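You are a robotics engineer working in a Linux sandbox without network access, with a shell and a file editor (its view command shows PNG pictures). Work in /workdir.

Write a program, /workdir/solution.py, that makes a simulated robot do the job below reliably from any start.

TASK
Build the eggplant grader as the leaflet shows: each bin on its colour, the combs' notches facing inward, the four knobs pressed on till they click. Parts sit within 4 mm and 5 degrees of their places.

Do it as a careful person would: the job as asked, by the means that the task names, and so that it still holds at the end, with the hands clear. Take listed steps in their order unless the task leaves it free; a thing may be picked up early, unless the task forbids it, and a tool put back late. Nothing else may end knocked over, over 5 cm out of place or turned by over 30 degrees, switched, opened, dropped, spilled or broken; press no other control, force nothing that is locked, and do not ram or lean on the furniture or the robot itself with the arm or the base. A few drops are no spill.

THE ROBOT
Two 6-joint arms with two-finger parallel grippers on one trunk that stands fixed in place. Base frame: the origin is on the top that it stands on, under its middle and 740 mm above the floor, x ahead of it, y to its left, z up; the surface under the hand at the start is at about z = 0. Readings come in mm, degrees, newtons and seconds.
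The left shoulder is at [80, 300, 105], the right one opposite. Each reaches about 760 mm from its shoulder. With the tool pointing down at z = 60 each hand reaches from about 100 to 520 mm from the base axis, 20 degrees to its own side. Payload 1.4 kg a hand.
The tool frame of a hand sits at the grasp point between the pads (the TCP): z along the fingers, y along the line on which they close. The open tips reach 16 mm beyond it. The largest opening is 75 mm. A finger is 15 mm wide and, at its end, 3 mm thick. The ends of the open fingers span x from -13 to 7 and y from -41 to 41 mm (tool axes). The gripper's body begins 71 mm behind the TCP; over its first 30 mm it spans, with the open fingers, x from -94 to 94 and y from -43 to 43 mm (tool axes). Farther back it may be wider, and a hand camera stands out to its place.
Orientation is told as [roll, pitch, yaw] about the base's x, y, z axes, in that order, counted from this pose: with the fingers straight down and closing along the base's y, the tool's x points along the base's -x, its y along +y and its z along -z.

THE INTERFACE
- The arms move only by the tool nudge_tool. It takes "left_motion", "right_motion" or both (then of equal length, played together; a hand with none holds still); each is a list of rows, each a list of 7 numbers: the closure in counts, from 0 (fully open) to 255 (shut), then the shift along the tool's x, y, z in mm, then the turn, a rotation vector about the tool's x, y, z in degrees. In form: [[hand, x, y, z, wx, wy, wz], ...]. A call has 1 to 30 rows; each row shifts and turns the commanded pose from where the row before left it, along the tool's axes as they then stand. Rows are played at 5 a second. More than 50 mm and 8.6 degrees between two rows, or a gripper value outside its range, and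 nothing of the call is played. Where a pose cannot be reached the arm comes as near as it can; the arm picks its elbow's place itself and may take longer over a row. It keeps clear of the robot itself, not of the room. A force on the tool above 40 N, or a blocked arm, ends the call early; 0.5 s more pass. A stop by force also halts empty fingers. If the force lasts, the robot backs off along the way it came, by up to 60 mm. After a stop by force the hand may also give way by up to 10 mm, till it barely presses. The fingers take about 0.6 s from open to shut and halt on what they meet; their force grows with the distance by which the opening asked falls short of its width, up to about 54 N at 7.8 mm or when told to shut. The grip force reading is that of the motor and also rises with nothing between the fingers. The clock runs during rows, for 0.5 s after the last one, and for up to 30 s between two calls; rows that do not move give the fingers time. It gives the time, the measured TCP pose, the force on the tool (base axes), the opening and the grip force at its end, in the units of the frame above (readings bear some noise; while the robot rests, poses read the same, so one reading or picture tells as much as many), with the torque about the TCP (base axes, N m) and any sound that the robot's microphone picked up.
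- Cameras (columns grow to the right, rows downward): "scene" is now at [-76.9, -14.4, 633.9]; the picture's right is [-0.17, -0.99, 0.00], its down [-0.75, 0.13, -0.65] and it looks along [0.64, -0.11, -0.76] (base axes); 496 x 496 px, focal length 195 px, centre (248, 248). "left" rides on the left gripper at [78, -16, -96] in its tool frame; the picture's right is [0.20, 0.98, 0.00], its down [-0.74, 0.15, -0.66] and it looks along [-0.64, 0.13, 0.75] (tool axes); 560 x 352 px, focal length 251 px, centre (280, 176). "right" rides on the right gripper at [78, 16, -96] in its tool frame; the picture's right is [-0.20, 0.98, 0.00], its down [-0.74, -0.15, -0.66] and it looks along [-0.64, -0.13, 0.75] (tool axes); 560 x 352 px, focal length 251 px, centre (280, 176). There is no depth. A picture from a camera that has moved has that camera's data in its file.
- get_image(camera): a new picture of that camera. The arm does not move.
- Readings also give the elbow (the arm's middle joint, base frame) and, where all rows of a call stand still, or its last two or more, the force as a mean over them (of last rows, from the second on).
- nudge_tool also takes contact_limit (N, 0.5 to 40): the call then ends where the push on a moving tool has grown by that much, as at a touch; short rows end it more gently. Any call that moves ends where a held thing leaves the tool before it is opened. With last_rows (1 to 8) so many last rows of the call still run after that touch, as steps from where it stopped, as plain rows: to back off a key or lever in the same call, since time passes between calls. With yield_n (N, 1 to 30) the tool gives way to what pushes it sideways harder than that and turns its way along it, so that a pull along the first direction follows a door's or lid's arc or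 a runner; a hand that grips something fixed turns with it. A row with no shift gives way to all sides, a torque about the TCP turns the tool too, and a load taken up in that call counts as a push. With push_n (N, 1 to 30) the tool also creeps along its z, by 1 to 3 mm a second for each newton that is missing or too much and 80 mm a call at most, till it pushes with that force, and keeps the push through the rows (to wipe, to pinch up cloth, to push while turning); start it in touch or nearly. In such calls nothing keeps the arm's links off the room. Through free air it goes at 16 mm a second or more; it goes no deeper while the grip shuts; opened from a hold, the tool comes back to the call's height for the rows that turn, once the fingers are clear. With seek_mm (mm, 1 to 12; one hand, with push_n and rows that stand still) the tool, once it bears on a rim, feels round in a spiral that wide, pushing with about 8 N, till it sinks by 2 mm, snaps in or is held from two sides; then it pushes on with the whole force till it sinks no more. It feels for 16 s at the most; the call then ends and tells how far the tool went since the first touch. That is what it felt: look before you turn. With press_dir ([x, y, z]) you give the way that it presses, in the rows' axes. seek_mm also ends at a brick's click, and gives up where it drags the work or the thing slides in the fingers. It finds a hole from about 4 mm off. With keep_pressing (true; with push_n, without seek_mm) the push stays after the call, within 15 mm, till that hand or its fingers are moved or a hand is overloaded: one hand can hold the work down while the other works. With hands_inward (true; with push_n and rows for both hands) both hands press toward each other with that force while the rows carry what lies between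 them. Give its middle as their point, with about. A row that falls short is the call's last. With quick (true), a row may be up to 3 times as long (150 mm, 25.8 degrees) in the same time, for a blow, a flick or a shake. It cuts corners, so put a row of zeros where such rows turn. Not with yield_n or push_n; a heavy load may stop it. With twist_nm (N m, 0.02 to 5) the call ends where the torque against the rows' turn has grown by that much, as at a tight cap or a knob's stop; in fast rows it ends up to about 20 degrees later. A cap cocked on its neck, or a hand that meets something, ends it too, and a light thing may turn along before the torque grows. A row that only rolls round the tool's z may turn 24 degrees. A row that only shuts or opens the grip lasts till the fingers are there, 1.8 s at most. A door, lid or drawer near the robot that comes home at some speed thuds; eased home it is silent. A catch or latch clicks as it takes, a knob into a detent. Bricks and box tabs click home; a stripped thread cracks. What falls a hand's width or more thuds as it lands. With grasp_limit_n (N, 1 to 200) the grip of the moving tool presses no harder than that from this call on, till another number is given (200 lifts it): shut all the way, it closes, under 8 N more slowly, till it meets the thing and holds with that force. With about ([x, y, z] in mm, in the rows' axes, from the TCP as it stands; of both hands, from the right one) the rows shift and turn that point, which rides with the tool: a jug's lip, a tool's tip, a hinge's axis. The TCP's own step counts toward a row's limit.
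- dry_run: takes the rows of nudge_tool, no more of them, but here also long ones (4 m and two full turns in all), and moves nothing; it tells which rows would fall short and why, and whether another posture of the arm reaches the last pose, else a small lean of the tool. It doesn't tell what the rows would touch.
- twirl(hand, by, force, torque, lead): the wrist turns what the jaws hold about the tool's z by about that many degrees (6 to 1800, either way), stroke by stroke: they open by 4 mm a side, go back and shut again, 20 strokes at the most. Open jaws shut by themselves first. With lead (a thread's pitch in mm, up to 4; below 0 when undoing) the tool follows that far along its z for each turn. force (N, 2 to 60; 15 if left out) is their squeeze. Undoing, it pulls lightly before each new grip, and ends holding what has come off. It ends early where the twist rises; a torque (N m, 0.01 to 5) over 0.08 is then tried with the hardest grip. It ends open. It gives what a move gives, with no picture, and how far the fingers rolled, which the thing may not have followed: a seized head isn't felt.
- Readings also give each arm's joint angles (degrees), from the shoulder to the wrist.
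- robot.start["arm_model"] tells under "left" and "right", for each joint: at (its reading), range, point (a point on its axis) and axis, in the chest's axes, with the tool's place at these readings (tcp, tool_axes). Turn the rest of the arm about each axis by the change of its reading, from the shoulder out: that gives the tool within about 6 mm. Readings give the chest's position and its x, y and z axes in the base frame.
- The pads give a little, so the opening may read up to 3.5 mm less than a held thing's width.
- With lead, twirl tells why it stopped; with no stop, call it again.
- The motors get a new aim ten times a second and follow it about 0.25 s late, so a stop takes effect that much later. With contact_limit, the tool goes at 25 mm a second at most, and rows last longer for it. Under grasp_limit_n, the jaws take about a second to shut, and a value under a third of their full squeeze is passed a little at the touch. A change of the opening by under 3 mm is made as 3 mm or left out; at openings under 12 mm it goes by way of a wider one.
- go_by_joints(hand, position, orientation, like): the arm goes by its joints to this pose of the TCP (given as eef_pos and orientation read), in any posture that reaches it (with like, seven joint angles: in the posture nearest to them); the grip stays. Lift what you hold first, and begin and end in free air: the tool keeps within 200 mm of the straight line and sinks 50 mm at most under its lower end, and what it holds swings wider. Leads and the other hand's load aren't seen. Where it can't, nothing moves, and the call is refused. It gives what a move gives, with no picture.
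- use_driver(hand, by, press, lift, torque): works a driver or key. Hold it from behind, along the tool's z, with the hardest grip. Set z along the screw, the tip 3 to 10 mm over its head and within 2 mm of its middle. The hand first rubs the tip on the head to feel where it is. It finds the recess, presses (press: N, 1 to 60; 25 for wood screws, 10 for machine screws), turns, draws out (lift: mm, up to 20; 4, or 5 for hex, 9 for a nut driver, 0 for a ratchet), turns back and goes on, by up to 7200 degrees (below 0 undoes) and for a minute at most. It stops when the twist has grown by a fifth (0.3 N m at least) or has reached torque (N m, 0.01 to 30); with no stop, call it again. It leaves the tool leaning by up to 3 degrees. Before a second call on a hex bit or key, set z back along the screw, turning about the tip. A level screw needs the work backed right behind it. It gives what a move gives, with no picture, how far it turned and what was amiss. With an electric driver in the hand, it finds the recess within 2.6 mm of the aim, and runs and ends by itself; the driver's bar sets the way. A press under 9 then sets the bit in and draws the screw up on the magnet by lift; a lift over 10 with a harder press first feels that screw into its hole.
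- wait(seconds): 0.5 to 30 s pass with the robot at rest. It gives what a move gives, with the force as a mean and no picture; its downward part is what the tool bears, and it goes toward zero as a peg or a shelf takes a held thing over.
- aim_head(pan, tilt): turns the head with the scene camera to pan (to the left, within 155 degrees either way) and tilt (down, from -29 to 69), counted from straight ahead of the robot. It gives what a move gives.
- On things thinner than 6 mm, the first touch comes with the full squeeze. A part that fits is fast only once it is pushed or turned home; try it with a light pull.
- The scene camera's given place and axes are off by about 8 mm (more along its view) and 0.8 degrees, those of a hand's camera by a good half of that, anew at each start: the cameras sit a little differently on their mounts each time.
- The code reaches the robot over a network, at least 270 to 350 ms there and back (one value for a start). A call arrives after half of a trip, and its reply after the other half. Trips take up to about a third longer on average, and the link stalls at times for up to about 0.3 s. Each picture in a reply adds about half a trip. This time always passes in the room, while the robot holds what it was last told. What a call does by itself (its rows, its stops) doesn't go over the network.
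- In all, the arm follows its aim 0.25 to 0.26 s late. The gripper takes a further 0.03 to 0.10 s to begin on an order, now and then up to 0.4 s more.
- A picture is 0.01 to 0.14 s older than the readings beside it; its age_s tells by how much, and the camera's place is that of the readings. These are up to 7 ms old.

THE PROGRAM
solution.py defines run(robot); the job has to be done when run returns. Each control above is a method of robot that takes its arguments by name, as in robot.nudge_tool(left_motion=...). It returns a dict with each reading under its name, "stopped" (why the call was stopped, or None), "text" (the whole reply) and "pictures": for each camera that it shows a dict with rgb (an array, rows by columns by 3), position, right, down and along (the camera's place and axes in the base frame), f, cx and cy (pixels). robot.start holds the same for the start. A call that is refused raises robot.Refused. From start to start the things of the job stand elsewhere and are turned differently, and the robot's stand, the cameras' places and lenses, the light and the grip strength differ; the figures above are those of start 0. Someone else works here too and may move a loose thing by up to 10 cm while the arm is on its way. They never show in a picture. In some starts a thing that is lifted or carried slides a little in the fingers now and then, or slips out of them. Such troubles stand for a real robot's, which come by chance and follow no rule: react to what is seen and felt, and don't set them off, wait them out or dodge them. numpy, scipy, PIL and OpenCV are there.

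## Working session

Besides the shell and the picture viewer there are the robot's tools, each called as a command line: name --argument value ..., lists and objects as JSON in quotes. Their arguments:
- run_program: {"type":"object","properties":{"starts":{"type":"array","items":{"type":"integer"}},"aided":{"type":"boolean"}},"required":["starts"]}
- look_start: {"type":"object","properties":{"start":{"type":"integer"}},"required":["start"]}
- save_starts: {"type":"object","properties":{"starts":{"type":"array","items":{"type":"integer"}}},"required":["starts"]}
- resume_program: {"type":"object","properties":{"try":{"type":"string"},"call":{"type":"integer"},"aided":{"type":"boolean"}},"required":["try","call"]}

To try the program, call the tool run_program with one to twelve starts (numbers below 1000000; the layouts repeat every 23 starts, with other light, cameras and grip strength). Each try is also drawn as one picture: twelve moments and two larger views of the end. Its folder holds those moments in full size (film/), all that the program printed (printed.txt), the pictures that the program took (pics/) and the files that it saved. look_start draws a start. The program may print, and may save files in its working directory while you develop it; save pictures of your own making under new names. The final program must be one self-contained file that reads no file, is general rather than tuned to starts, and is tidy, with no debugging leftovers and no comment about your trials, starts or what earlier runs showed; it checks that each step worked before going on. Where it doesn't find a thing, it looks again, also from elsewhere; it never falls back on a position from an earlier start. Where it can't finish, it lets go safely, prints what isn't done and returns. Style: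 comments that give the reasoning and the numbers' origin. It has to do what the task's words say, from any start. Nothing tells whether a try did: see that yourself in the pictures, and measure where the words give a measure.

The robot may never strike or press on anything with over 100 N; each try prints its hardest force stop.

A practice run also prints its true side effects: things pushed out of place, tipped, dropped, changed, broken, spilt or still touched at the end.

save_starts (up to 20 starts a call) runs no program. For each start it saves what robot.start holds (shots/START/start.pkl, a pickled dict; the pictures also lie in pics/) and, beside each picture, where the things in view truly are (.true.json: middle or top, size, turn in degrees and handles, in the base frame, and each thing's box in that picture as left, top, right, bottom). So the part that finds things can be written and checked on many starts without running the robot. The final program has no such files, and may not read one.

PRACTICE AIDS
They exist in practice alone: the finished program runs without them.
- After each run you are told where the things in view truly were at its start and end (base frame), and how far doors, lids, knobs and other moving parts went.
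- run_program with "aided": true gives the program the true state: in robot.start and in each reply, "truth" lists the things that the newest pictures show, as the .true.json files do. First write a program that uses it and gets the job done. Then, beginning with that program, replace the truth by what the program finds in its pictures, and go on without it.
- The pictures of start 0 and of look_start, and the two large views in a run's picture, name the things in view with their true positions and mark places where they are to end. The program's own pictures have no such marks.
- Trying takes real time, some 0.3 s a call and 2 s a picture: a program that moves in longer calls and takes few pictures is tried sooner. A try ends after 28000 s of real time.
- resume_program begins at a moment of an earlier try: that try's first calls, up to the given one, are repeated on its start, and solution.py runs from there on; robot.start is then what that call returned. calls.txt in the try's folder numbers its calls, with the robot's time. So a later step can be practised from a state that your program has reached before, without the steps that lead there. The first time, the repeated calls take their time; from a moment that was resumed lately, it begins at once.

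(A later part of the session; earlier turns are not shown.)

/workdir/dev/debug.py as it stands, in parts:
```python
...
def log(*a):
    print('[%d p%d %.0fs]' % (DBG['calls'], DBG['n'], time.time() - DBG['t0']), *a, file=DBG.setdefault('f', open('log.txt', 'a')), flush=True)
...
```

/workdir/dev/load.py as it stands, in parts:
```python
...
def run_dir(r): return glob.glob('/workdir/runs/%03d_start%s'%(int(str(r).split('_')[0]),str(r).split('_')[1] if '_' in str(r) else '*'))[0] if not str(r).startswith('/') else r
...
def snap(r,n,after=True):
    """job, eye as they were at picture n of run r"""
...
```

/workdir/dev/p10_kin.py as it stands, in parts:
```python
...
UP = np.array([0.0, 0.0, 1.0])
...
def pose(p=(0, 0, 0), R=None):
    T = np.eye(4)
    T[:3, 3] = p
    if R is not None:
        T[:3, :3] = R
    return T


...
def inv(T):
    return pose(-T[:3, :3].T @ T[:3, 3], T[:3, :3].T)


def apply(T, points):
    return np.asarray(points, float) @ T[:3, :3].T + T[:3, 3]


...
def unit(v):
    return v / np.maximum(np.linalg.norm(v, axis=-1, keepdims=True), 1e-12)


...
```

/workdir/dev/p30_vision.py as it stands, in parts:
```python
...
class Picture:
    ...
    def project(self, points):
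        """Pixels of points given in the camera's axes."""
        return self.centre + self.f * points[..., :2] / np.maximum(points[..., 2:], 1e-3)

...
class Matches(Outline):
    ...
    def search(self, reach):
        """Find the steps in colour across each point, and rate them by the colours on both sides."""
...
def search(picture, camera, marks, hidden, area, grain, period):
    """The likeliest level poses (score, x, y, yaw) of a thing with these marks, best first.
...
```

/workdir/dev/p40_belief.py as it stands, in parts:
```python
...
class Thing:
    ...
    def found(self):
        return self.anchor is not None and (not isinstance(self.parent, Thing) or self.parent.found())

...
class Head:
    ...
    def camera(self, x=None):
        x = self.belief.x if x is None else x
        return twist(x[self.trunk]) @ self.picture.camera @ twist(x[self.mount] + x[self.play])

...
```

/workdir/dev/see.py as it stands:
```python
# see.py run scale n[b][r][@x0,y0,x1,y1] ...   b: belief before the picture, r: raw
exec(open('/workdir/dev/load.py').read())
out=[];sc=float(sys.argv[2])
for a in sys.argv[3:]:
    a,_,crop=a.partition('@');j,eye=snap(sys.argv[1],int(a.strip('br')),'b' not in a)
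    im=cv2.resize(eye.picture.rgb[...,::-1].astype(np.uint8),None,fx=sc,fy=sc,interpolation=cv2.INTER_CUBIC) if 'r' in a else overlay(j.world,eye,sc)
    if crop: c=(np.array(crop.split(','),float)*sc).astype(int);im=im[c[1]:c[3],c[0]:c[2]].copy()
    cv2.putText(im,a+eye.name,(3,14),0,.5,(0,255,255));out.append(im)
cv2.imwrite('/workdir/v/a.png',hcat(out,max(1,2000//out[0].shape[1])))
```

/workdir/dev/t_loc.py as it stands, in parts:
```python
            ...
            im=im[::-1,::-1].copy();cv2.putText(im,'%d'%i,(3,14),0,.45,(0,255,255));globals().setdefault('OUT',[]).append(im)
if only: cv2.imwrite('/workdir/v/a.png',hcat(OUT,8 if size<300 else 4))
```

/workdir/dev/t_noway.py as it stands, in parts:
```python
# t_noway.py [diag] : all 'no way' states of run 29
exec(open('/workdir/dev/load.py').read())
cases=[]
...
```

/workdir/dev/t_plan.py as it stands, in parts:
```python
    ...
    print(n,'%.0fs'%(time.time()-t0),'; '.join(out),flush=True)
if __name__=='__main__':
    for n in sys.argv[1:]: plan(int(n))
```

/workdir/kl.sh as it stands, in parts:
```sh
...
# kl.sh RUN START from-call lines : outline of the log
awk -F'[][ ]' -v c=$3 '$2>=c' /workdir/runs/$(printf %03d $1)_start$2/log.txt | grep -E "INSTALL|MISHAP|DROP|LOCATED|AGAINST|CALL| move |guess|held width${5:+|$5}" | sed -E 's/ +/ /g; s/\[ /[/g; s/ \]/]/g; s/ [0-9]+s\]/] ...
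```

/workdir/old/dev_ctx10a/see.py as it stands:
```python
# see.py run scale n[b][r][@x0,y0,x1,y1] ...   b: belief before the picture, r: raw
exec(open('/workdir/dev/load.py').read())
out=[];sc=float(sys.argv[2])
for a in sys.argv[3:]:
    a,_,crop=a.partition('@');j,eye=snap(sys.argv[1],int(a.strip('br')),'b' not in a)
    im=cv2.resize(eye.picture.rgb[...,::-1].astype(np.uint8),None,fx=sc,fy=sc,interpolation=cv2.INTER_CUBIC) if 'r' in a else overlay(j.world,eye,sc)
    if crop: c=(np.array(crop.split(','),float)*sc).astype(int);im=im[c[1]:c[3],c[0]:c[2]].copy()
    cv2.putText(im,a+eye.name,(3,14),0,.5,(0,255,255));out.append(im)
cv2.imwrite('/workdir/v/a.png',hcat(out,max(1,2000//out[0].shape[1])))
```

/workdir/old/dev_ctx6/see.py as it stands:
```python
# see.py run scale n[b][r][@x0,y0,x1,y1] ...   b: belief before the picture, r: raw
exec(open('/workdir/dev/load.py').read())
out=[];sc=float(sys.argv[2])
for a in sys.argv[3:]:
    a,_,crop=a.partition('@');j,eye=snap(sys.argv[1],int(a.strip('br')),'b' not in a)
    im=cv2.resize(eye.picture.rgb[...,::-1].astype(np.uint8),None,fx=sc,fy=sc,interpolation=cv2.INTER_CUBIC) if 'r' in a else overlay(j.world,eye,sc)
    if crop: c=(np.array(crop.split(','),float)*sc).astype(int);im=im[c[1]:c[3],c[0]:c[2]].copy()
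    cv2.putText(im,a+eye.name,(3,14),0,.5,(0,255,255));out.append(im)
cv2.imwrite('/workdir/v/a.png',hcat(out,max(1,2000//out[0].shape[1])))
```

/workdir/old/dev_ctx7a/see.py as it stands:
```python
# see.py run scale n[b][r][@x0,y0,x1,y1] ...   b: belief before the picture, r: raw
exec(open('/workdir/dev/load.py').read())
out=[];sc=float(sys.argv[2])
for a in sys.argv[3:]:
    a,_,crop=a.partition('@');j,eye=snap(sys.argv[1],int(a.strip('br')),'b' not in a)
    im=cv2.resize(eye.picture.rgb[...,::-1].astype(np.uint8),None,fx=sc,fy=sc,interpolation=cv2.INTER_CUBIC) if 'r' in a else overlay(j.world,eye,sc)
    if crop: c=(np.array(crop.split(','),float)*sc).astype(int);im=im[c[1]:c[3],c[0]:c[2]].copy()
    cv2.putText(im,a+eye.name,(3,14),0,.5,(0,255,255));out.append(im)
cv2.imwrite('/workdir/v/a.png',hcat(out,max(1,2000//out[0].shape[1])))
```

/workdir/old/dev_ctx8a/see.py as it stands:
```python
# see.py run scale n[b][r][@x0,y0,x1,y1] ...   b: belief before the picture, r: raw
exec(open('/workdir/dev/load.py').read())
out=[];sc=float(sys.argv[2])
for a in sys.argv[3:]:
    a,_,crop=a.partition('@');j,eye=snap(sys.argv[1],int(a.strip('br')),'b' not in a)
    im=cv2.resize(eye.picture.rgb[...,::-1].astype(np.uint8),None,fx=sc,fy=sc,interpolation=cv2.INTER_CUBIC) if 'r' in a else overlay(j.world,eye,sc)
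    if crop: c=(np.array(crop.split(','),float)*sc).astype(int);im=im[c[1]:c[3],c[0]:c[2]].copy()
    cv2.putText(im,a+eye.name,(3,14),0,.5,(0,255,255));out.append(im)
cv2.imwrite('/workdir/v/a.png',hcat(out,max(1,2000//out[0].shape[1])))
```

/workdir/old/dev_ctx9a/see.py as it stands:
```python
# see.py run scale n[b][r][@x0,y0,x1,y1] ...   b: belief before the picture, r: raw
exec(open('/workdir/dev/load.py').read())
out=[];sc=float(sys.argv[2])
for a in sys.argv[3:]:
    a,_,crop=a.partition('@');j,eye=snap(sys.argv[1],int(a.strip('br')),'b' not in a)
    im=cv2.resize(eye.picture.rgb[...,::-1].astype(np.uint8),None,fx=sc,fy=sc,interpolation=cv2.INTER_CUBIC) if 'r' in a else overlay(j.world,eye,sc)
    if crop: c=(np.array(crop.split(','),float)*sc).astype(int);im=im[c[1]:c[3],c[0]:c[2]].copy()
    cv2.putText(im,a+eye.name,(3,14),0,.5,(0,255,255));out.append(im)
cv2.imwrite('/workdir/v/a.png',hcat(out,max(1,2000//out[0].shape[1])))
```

```bash
cd /workdir && grep -h "LOCATED knob" runs/02[79]_start*/log.txt | wc -l; for f in runs/02[79]_start*/log.txt; do grep "LOCATED knob TRUE" $f | sed -E 's/ +/ /g; s/\[ /[/g; s/ \]/]/g; s/ [0-9]+s\]/]/; s/ \| est-true.*//; s/LOCATED knob TRUE//' | awk -v f=$(basename $(dirname $f)) '{k=$3 $4 $5; if (!(k in S)) print f, $0; S[k]=1}' | head -7; done | cut -c1-90; python3 - <<'EOF'
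import pickle
s=pickle.load(open('/workdir/runs/029_start48/snap/212.pkl','rb'))
t=s['truth']; t=t.get('things') if isinstance(t,dict) else t
print([x for x in t if 'knob' in x['name']])
EOF
```

```text
131
029_start46 [797 p262]  [205. 149. 9.] z[0.0, 19.0] tilt 0
029_start48 [638 p211]  [218.8 110.5 9.] z[0.0, 19.0] tilt 0
029_start48 [707 p231]  [444.6 50.1 9.] z[-4.0, 22.0] tilt 88
029_start48 [1428 p427]  [-136.1 -165.5 9.] z[0.0, 19.0] tilt 180
029_start48 [2842 p873]  [-101.8 -167.5 9.] z[0.0, 19.0] tilt 180
029_start48 [3163 p968]  [-152.9 -156.9 9.] z[0.0, 19.0] tilt 180
029_start48 [4488 p1263]  [-75. -164.2 9.] z[0.0, 19.0] tilt 180
029_start48 [4771 p1356]  [-113.4 -161.5 9.] z[0.0, 19.0] tilt 180
029_start49 [788 p250]  [365.1 58.6 9.] z[0.0, 19.0] tilt 0
029_start49 [1610 p481]  [-56.7 -153. 9.] z[0.0, 19.0] tilt 180
029_start49 [3569 p994]  [-136.7 -151.6 9.] z[0.0, 19.0] tilt 180
029_start49 [3993 p1113]  [-163.6 -204.2 9.] z[0.0, 19.0] tilt 180
029_start49 [5159 p1463]  [-133.3 -190.7 9.] z[0.0, 19.0] tilt 180
029_start49 [5461 p1557]  [-110.7 -152.1 9.] z[0.0, 19.0] tilt 180
029_start51 [744 p247]  [274.5 88.8 9.] z[0.0, 19.0] tilt 0
029_start52 [947 p296]  [349.6 30.9 9.] z[0.0, 19.0] tilt 0
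029_start52 [1003 p314]  [212.8 101.3 9.] z[-4.0, 22.0] tilt 88
029_start52 [1074 p337]  [-94.1 166.7 9.] z[0.0, 19.0] tilt 180
029_start52 [1342 p426]  [-169.4 151. 9.] z[0.0, 19.0] tilt 180
029_start52 [2050 p550]  [-222.7 -155.1 9.] z[0.0, 19.0] tilt 180
029_start52 [2558 p728]  [-201.1 -119.5 9.] z[0.0, 19.0] tilt 180
029_start52 [4380 p1153]  [-167. -171.1 9.] z[0.0, 19.0] tilt 180
029_start55 [851 p281]  [172.4 -151. 9.] z[-4.0, 22.0] tilt 88
029_start55 [883 p292]  [-252.1 -232.6 9.] z[-4.0, 22.0] tilt 88
029_start55 [916 p303]  [132.5 -143.3 9.] z[-4.0, 22.0] tilt 88
029_start55 [982 p327]  [181.4 -148.2 9.] z[-4.0, 22.0] tilt 88
029_start55 [1101 p372]  [-463.8 -99.9 9.] z[0.0, 19.0] tilt 0
029_start56 [722 p242]  [-61. -129. 9.] z[-4.0, 22.0] tilt 88
029_start56 [840 p277]  [-95. 175. 9.] z[-1.0, 20.0] tilt 90
029_start57 [735 p230]  [182.3 367.6 9.] z[-4.0, 22.0] tilt 88
029_start57 [848 p262]  [171.6 166.6 9.] z[0.0, 19.0] tilt 180
029_start57 [1663 p375]  [135.4 -263.9 9.] z[-4.0, 22.0] tilt 86
029_start57 [1702 p386]  [32.9 184.6 9.] z[0.0, 19.0] tilt 0
029_start61 [84 p30]  [306.9 203.1 9.] z[0.0, 19.0] tilt 0
029_start64 [1311 p376]  [-205. 121. 9.] z[0.0, 19.0] tilt 0
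029_start64 [1373 p393]  [-208. 127. 9.] z[0.0, 19.0] tilt 0
029_start64 [1431 p410]  [-201. 117. 9.] z[0.0, 19.0] tilt 0
029_start64 [1491 p427]  [-203. 124. 9.] z[0.0, 19.0] tilt 0
029_start64 [1549 p444]  [-213. 148. 9.] z[0.0, 19.0] tilt 0
029_start64 [1606 p462]  [-203. 103. 9.] z[0.0, 19.0] tilt 0
029_start67 [842 p290]  [418. -107. 9.] z[0.0, 19.0] tilt 0
029_start67 [949 p319]  [13. -149. 9.] z[-4.0, 22.0] tilt 88
029_start67 [1000 p338]  [-153. -205. 9.] z[0.0, 19.0] tilt 0
[{'name': 'push knob', 'centre': [465.0, -348.0, 9.0], 'size': [19.0, 19.0, 18.0], 'yaw': 174.0, 'tilt': 0, 'foot_top_z': [0.0, 19.0]}, {'name': 'push knob', 'centre': [240.0, -437.0, 9.0], 'size': [19.0, 19.0, 18.0], 'yaw': -143.0, 'tilt': 0, 'foot_top_z': [0.0, 19.0]}, {'name': 'push knob', 'centre': [408.0, -324.0, 9.0], 'size': [19.0, 19.0, 18.0], 'yaw': -149.0, 'tilt': 0, 'foot_top_z': [0.0, 19.0]}]
```

```bash
cd /workdir && grep -n "LOCATED knob" runs/029_start49/log.txt | head -3 | cut -c1-80; grep -n "LOCATED knob" runs/029_start46/log.txt | head -3 | cut -c1-80;  grep -n "LOCATED knob" runs/029_start67/log.txt | head -3 | cut -c1-80; cat > dev/t_hole.py <<'EOF'
exec(open('/workdir/dev/load.py').read())
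def located(r,n):
    L=open(run_dir(r)+'/log.txt').read().split('\n')
    i=[k for k,l in enumerate(L) if 'LOCATED' in l and ' p%d '%n in l][0]
    a=[l for l in L[:i] if ' locate ' in l][-1]
    return int(re.search(r' p(\d+) ',a)[1])+1
CASES=[('29_48',231),('29_49',280),('29_46',292),('29_52',314),('29_52',337),('29_55',281),('29_55',292),('29_56',242),('29_56',277),('29_57',230),('29_57',262),('29_67',279),('29_51',247)]
if __name__=='__main__':
  rows=[]
  for r,n in CASES:
    try: n0=located(r,n)
    except IndexError: print('no',r,n);continue
    j,eye=snap(r,n);w=j.world
    before=snap(r,n0,False)[0].world;k=[i for i,t in enumerate(before.things) if t.name=='knob' and not t.found()][0]
    j,eye=snap(r,n);T=w.things[k].pose();ims=[];txt=''
    for m in list(range(n0,n+1))[-4:]+[n+1,n+2]:
        j,eye=snap(r,m);C=inv(eye.camera())@T
        c=eye.picture.project(apply(C,[[0,0,9],[0,0,0]]));d=np.linalg.norm(C[:3,3]);h=22*eye.picture.f/d
        im=cv2.warpAffine(eye.picture.rgb[...,::-1].astype(np.uint8),np.array([[60/h,0,60-c[0,0]*60/h],[0,60/h,60-c[0,1]*60/h]]),(120,120),flags=cv2.INTER_CUBIC)
        f=unit(inv(C)[:3,3]-9*UP)[2]
        cv2.putText(im,'%.2f'%f,(2,12),0,.4,(0,255,255));ims.append(im)
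    cv2.putText(ims[0],'%s %d'%(r,n),(2,114),0,.4,(0,255,0))
    rows.append(np.hstack(ims))
  rows+=[0*rows[0]]*(len(rows)%2)
  cv2.imwrite('/workdir/v/a.png',np.hstack([np.vstack(rows[:len(rows)//2]),np.zeros((60*len(rows),20,3),np.uint8),np.vstack(rows[len(rows)//2:])]))
EOF
OMP_NUM_THREADS=1 python3 dev/t_hole.py
```

```text
1148:[788 p250 2192s]  LOCATED knob TRUE [365.1  58.6   9. ] z[0.0, 19.0] tilt 0
1295:[899 p280 2457s]  LOCATED knob 
1316:[912 p286 2498s]  LOCATED knob 
1186:[797 p262 2613s]  LOCATED knob TRUE [205. 149.   9.] z[0.0, 19.0] tilt 0 | 
1328:[904 p292 2892s]  LOCATED knob 
1245:[811 p279 2414s]  LOCATED knob 
1262:[821 p283 2518s]  LOCATED knob 
1295:[842 p290 2574s]  LOCATED knob TRUE [ 418. -107.    9.] z[0.0, 19.0] tilt 0
```

View /workdir/v/a.png

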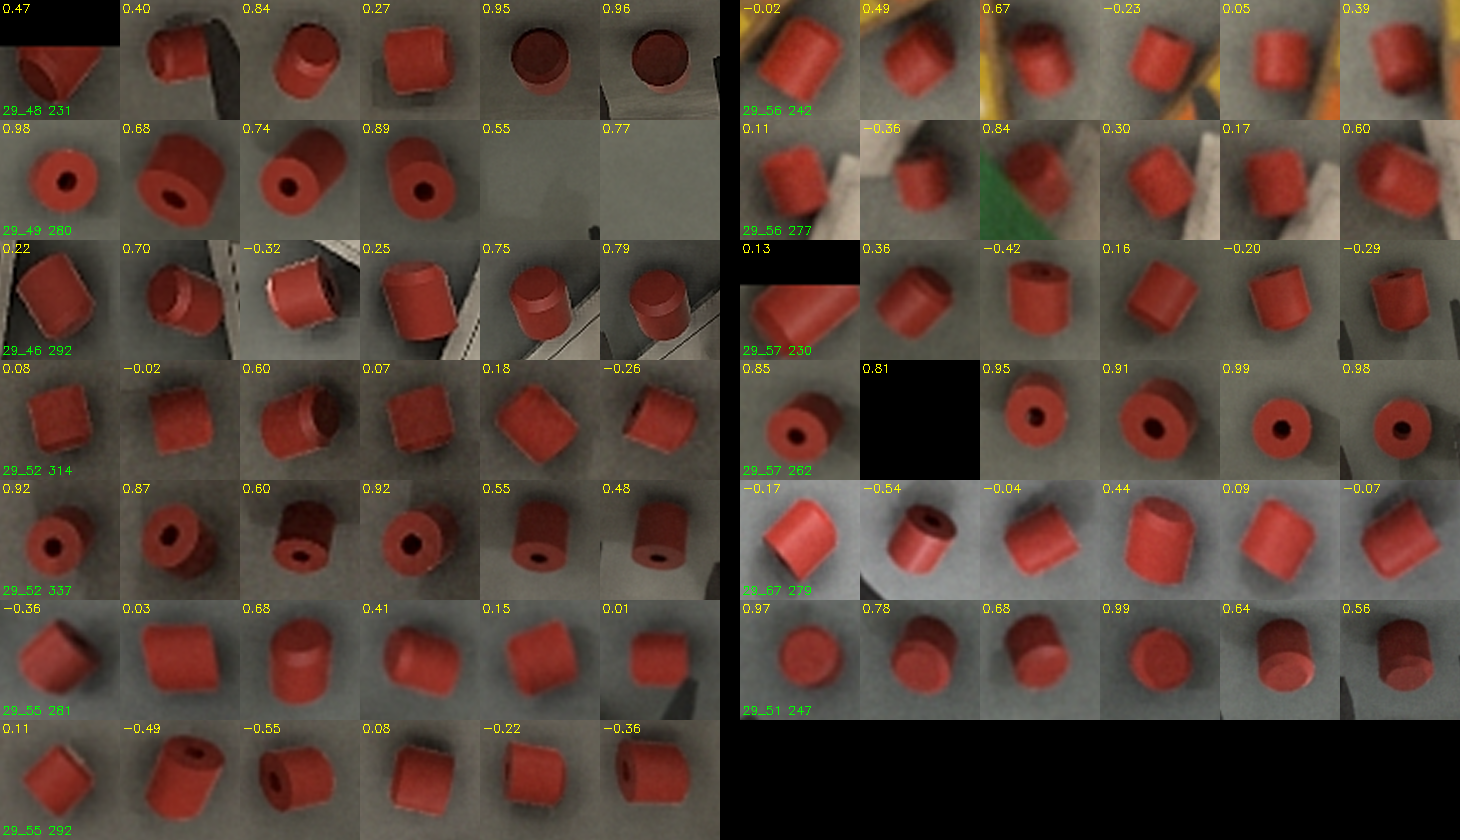

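```bash
cd /workdir && awk -F'[][ ]' '$2>=707 && $2<=790' runs/029_start48/log.txt | grep -Ev "route" | sed -E 's/ +/ /g; s/\[ /[/g; s/ \]/]/g; s/ [0-9]+s\]/]/; s/True //' | cut -c1-140 | head -60; OMP_NUM_THREADS=1 python3 dev/see.py 29_48 1.1 233 234 235 236 237 238 239 240 241
```

```text
[707 p231] TRUE [444.6 50.1 9.] z[-4.0, 22.0] tilt 88 | est-true [3.6 -1.1 2.4] z 1.7 21.0
[707 p231] look right base whiteco keeperb knob 
[707 p231] guess 0.50 [47 41 54 60] [324.5 -549.3 9.7] yaw -71 up [10. 0. 0.]
[707 p231] TRUE [444.6 50.1 9.] z[-4.0, 22.0] tilt 88 | est-true [3.8 -1.2 2.3] z 1.7 21.0
[707 p231] look right base whiteco keeperb knob 
[707 p231] LOCATED knob TRUE [444.6 50.1 9.] z[-4.0, 22.0] tilt 88 | est-true [3.8 -1.2 2.3] z 1.7 21.0
[707 p231] INSTALL knob [330.3 -556.3 10.3] -> [414.9 32.2 131.5]
[707 p231] move right cost 1.0 via [246.2 -382.5] lean 43 grasp [0. 0. 9.] lean 32
[709 p232] TRUE [444.6 50.1 9.] z[-4.0, 22.0] tilt 88 | est-true [3.3 -1.1 3.1] z 2.6 21.6
[709 p232] look right knob 
[710 p232] go right err [-0.6 0.8 -1.3 0.2 0.3 0.2] F [-0.4 0. -0.2] w 36.0
[711 p233] TRUE [444.6 50.1 9.] z[-4.0, 22.0] tilt 88 | est-true [3.1 -0.9 3.1] z 2.7 21.5
[711 p233] look right knob 
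[712 p233] go right err [0. 0.8 -0.5 0.1 0.1 0.1] F [-1. 0.8 -0.3] w 36.0
[713 p233] go right err [-0.9 0.2 1. -0.1 -0. 0.1] F [-1. 0.9 1.4] w 36.0
[714 p233] go right err [1.6 0.1 0.9 -0. 0.1 -0.1] F [-1. 0.6 0.] w 36.0
[715 p233] go right err [1.7 -1.2 1.6 -0.2 -0.4 -0.1] F [-0.2 0.4 -0.8] w 36.0
[716 p233] go right err [1. -1.3 0.7 -0.2 -0.3 -0.2] F [-0.9 1.6 3.1] w 35.9
[717 p233] held width 17.8 [1.5 1.8 -0.6 -0.1 0.3 0.2]
[718 p233] go right err [-0.4 0.1 -1.2 0.2 0.3 -0.1] F [0. 0.9 -0.1] w 17.8
[719 p234] TRUE [445.7 49.2 38.] z[25.0, 51.0] tilt 88 | est-true [2.9 -1.3 3.2] z 29.6 52.8
[719 p234] look right knob 
[719 p234] MISHAP no free way for the right arm
[720 p234] go right err [-0.7 0.5 -2.2 0.4 0.3 0.1] F [0.6 0.3 -0.2] w 17.8
[723 p235] TRUE [354.6 104. 56.] z[46.0, 65.0] tilt 2 | est-true [3.1 -2.9 1.9] z 48.6 67.3
[723 p235] look right leaflet knob 
[724 p235] go right err [-0.6 0.9 0.3 -0.1 0.1 -0.] F [-0.5 0. 0.3] w 17.8
[725 p236] TRUE [353.4 106.9 41.] z[31.0, 50.0] tilt 2 | est-true [2.5 -1.1 2.7] z 34.6 52.8
[725 p236] look right leaflet knob 
[726 p236] go right err [-0.7 0.1 -1. 0.1 -0.1 0.1] F [-0.1 -0.2 0.2] w 17.8
[726 p236] hover 0 aim [0. 0. 2.] is [0. 0.7 1.]
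[727 p236] go right err [-0.4 0.4 -0.6 0.1 -0. -0.1] F [0.2 -0.2 0.4] w 17.8
[728 p237] TRUE [352.4 106.8 31.] z[22.0, 41.0] tilt 3 | est-true [3.4 -1.3 3.2] z 24.9 43.5
[728 p237] look right leaflet knob 
[728 p237] ENDS IN 1 [-1. -0.4 -0.1]
[729 p237] go right err [0.3 -0.6 -0.6 0. 0.3 -0.1] F [0.1 0.5 -0.7] w 17.8
[730 p237] go right err [0.5 0.3 -1. 0. 0.3 0.] F [-0.2 -0.2 0.2] w 17.8
[732 p237] go right err [1. -1.1 -1.6 -0. 0.1 0.] F [0.8 -0.7 -1.1] w 26.8
[733 p238] look right leaflet knob 
[734 p238] go right err [-0.3 -0.1 0.7 -0.1 0.1 0.] F [-0.1 1.3 -1.6] w 26.8
[734 p238] locate knob [387.6 -461.4 24.5]
[736 p239] look right leaflet base whiteco keeperb knob knob 
[739 p240] look right knob 
[739 p240] guess 0.66 [65 72] [381. -432.3 14.4] yaw 134 up [0. 0. 10.]
[741 p241] look right leaflet base knob knob 
[741 p241] guess 0.67 [65 71 74] [380.6 -432.3 13.4] yaw 129 up [0. 0. 10.]
[744 p242] look right knob 
[744 p242] guess 0.68 [64 70 75 73] [380.7 -432.4 12.7] yaw 134 up [0. -0. 10.]
[744 p242] look right knob 
[744 p242] LOCATED knob 
[744 p242] INSTALL knob [380.9 -431.7 3.8] -> [205. -231.9 106.5]
[744 p242] move right cost 2.2 direct lean 23 grasp [0. 0. 9.] lean 22
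[747 p243] look right knob 
[748 p243] go right err [0.8 -1.2 -0.2 0.1 -0.1 0.1] F [-0.3 1. 1.7] w 35.8
[749 p244] look right knob 
[750 p244] go right err [0.9 -0. -0.2 0.1 -0.1 0.1] F [-0.6 0. 0.9] w 35.8
[751 p244] go right err [-0.3 0.6 0.7 -0.1 0.1 -0.1] F [0. -0.1 0.3] w 35.8
[752 p244] held width 17.9 [-0.3 0.4 0.2 -0.2 0.2 -0.1]
[753 p244] go right err [-0.6 0.8 -1.5 0.2 0.5 0.1] F [-0.8 1.1 -0.8] w 17.9
[754 p245] TRUE [324. 96.8 37.] z[28.0, 47.0] tilt 179 | est-true [1.5 -0.4 4.4] z 32.2 50.7
```

View /workdir/v/a.png

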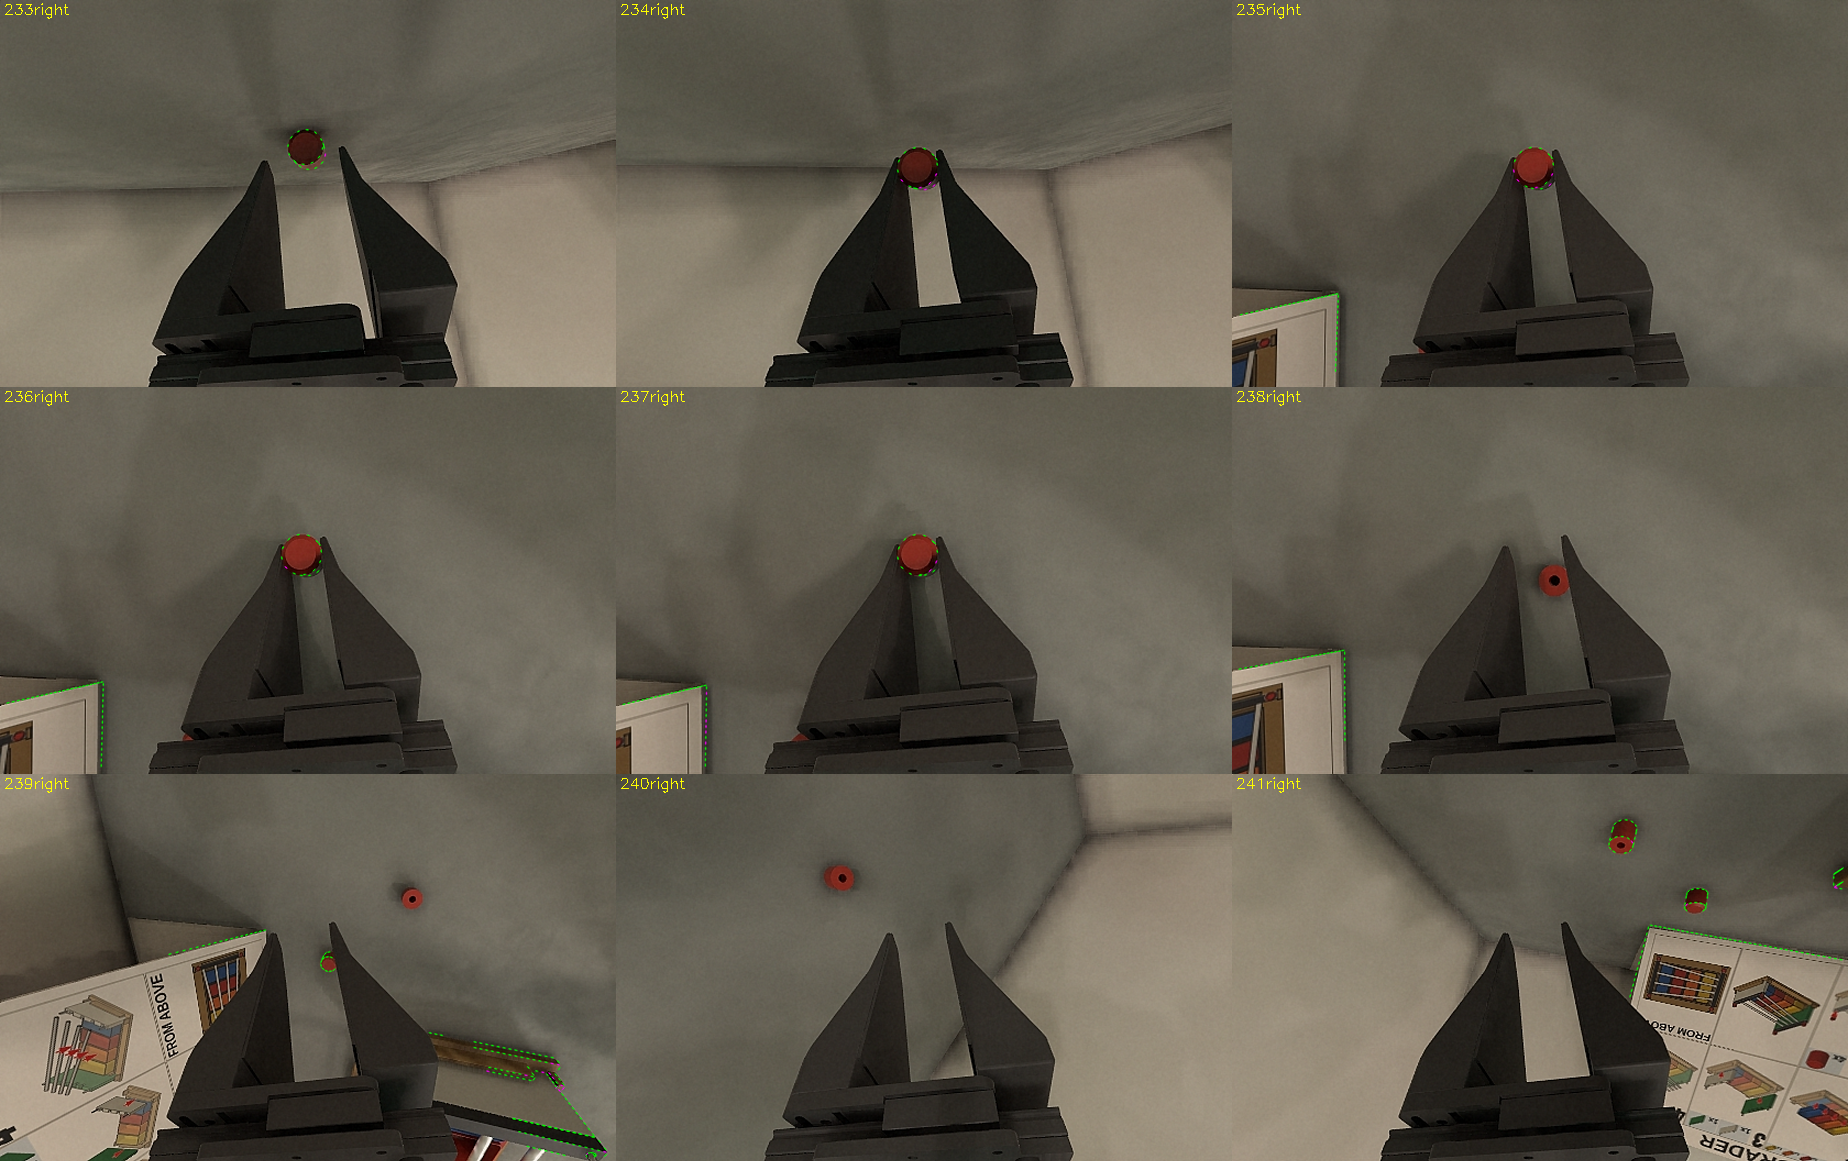

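```bash
cd /workdir && cat dev/t_touch.py; OMP_NUM_THREADS=1 timeout 300 python3 dev/t_touch.py 2>&1 | cut -c1-230 | tail -32
```

```text
import re,glob,sys,numpy as np
F=lambda s:[float(v) for v in s.split()]
rows=[]
for d in sorted(sum([glob.glob('/workdir/runs/%03d_start*'%int(r)) for r in sys.argv[1:]],[])):
    kind=None;stage=0;n=0
    for l in open(d+'/log.txt'):
        if 'INSTALL' in l: kind=l.split('INSTALL')[1].split('[')[0].strip();seatz=F(l.split('[')[-1].split(']')[0])[2];stage=0;n=0;via=False
        elif ' move ' in l: via='via' in l
        elif ' err [' in l: m=re.search(r'err \[(.*?)\] F \[(.*?)\]',l);err=F(m[1]);Fz=F(m[2])[2];true=None
        elif 'TRUE' in l and 'look' not in l and kind:
            m=re.search(r'TRUE \[(.*?)\] z\[(.*?), (.*?)\] tilt (\d+) \| est-true \[(.*?)\]',l);true=(F(m[1]),float(m[2]),float(m[3]),F(m[5]))
        elif 'ENDS IN' in l:
            m=re.search(r'ENDS IN (\d) \[(.*?)\]',l);k=int(m[1]);miss=F(m[2])
            if true and not via and n<12: rows.append((d[-10:],l[1:l.index(' ')],kind.split()[-1],stage,k,err[2],miss[2],true[1]-seatz,true[3],np.hypot(*err[:2])))
            stage=min(k,1);n+=1
for kind,depth in (('bar',23),('comb',20),('knob',9.5),('bin',5)):
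    R=[r for r in rows if r[2]==kind and r[3]==0]
    rim=[r for r in R if r[7]>depth-2.2];inn=[r for r in R if r[7]<=depth-2.2]
    q=lambda R,i:np.percentile([r[i] for r in R],[0,5,25,50,75,95,100]).round(1) if R else ''
    print(kind,'IN  n=%d lag'%len(inn),q(inn,5),'believed out',sum(r[4]==0 for r in inn));print(kind,'RIM n=%d lag'%len(rim),q(rim,5),'believed in',sum(r[4]>0 for r in rim))
    E=np.array([r[8] for r in R]);print('   est-true mean',E.mean(0).round(1),'sd',E.std(0).round(1),'max',np.abs(E).max(0))
    print('   false in:',[(r[0][-2:],r[1],r[5],r[6],round(r[7],1)) for r in rim if r[4]>0][:10])
/workdir/dev/t_touch.py:21: RuntimeWarning: Mean of empty slice.
  E=np.array([r[8] for r in R]);print('   est-true mean',E.mean(0).round(1),'sd',E.std(0).round(1),'max',np.abs(E).max(0))
numpy/_core/_methods.py:144: RuntimeWarning: invalid value encountered in scalar divide
  ret = ret.dtype.type(ret / rcount)
numpy/_core/_methods.py:222: RuntimeWarning: Degrees of freedom <= 0 for slice
  ret = _var(a, axis=axis, dtype=dtype, out=out, ddof=ddof,
numpy/_core/_methods.py:180: RuntimeWarning: invalid value encountered in divide
  arrmean = um.true_divide(arrmean, div, out=arrmean,
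numpy/_core/_methods.py:214: RuntimeWarning: invalid value encountered in scalar divide
  ret = ret.dtype.type(ret / rcount)
bar IN  n=0 lag  believed out 0
bar RIM n=0 lag  believed in 0
Traceback (most recent call last):
  File "/workdir/dev/t_touch.py", line 21, in <module>
    E=np.array([r[8] for r in R]);print('   est-true mean',E.mean(0).round(1),'sd',E.std(0).round(1),'max',np.abs(E).max(0))
                                                                                                           ~~~~~~~~~~~~~^^^
ValueError: zero-size array to reduction operation maximum which has no identity
```

```bash
cd /workdir && OMP_NUM_THREADS=1 timeout 300 python3 dev/t_touch.py 25 26 29 2>&1 | cut -c1-260 | tail -32; grep -h -E "ENDS IN|INSTALL keeper" runs/026_start14/log.txt | sed -n '/INSTALL keeper/,$p' | sed -E 's/ +/ /g' | head -30
```

```text
bar IN  n=43 lag [-1.8 -1.  -0.2  0.3  0.8  2.   2.6] believed out 0
bar RIM n=52 lag [1.9 3.6 4.6 6.1 6.9 7.2 7.9] believed in 2
   est-true mean [-0.8 -0.  -0.1] sd [1.2 0.9 0.6] max [3.4 2.6 2.4]
   false in: [('64', '512', 4.8, 19.5, 22.9), ('64', '752', 1.9, 18.9, 35.4)]
comb IN  n=61 lag [-2.7 -1.5 -0.5  0.   0.5  1.4  2.4] believed out 0
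comb RIM n=0 lag  believed in 0
   est-true mean [-0.1 -0.2  0.3] sd [0.6 0.7 0.5] max [1.7 2.  1.7]
   false in: []
knob IN  n=112 lag [-1.9 -1.3 -0.3  0.4  1.6  8.9  9.6] believed out 19
knob RIM n=479 lag [6.  6.4 7.1 7.4 7.8 8.3 9.2] believed in 0
   est-true mean [-0.4  0.1  1.2] sd [1.1 0.9 0.8] max [4.1 3.3 4.1]
   false in: []
bin IN  n=145 lag [-0.9 -0.3  0.1  0.5  1.   3.6  4.6] believed out 14
bin RIM n=8 lag [ 1.2  1.5  2.3  5.2 36.2 38.  38.6] believed in 2
   est-true mean [-0.2 -0.2  0.3] sd [0.9 0.8 0.7] max [2.7 2.6 2.4]
   false in: [('t7', '114', 2.1, 2.5, 2.9), ('58', '204', 1.2, 1.8, 3.3)]
[389 p131 892s] INSTALL keeper bar [337. 330.7 0.2] -> [353.2 31.3 117.5]
[425 p141 952s] ENDS IN 1 [-1. -0.2 15.6 -0.8 -0.4 25.2]
[434 p143 968s] ENDS IN 2 [-1.1 -0.4 9.8 -0.8 -0.5 14.2]
[441 p145 984s] INSTALL keeper bar [238.5 219.8 0.1] -> [ 353.2 -247.2 92.7]
[464 p151 1033s] ENDS IN 1 [ 1.4 -1.1 0.2]
[494 p161 1087s] ENDS IN 1 [ 0.6 -0. 17.5 0.5 -0.2 26.3]
[502 p163 1107s] ENDS IN 1 [ 0.5 0.9 12.8 0.9 0.8 20.7]
[511 p165 1128s] ENDS IN 1 [ 0.9 1.2 13.4 0.6 1. 22.5]
[515 p167 1138s] ENDS IN 1 [ 0.6 0.9 13.8 0.4 0.8 22.2]
[524 p171 1160s] ENDS IN 1 [ 0.2 1.2 13.6 0.7 1.1 22.2]
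[531 p173 1176s] ENDS IN 1 [ 0.4 1.5 13.4 0.3 1.3 22.1]
[536 p175 1189s] ENDS IN 1 [ 0.2 1.1 13.2 -0.1 0.9 22.3]
[546 p178 1212s] ENDS IN 1 [ 0.3 1.4 13.5 0. 1.2 22.2]
[554 p182 1229s] ENDS IN 1 [ 0.1 1.3 13.3 0.2 1.1 22.2]
[570 p188 1269s] ENDS IN 1 [ 0.1 0.6 17. 0.1 0.4 26.8]
[574 p190 1282s] ENDS IN 2 [ 0.1 0.8 11. 0.3 0.7 17.6]
[612 p202 1369s] ENDS IN 0 [ 0.9 -1. 9.4]
[618 p204 1385s] ENDS IN 1 [0.3 0.9 2.9]
[660 p215 1496s] ENDS IN 1 [-0.1 0.3 3.5]
[694 p226 1573s] ENDS IN 1 [ 0.8 -0.4 3.7]
[735 p238 1662s] ENDS IN 0 [-2.3 1.9 9.9]
[746 p241 1682s] ENDS IN 1 [-0.2 -0.3 3.1]
```

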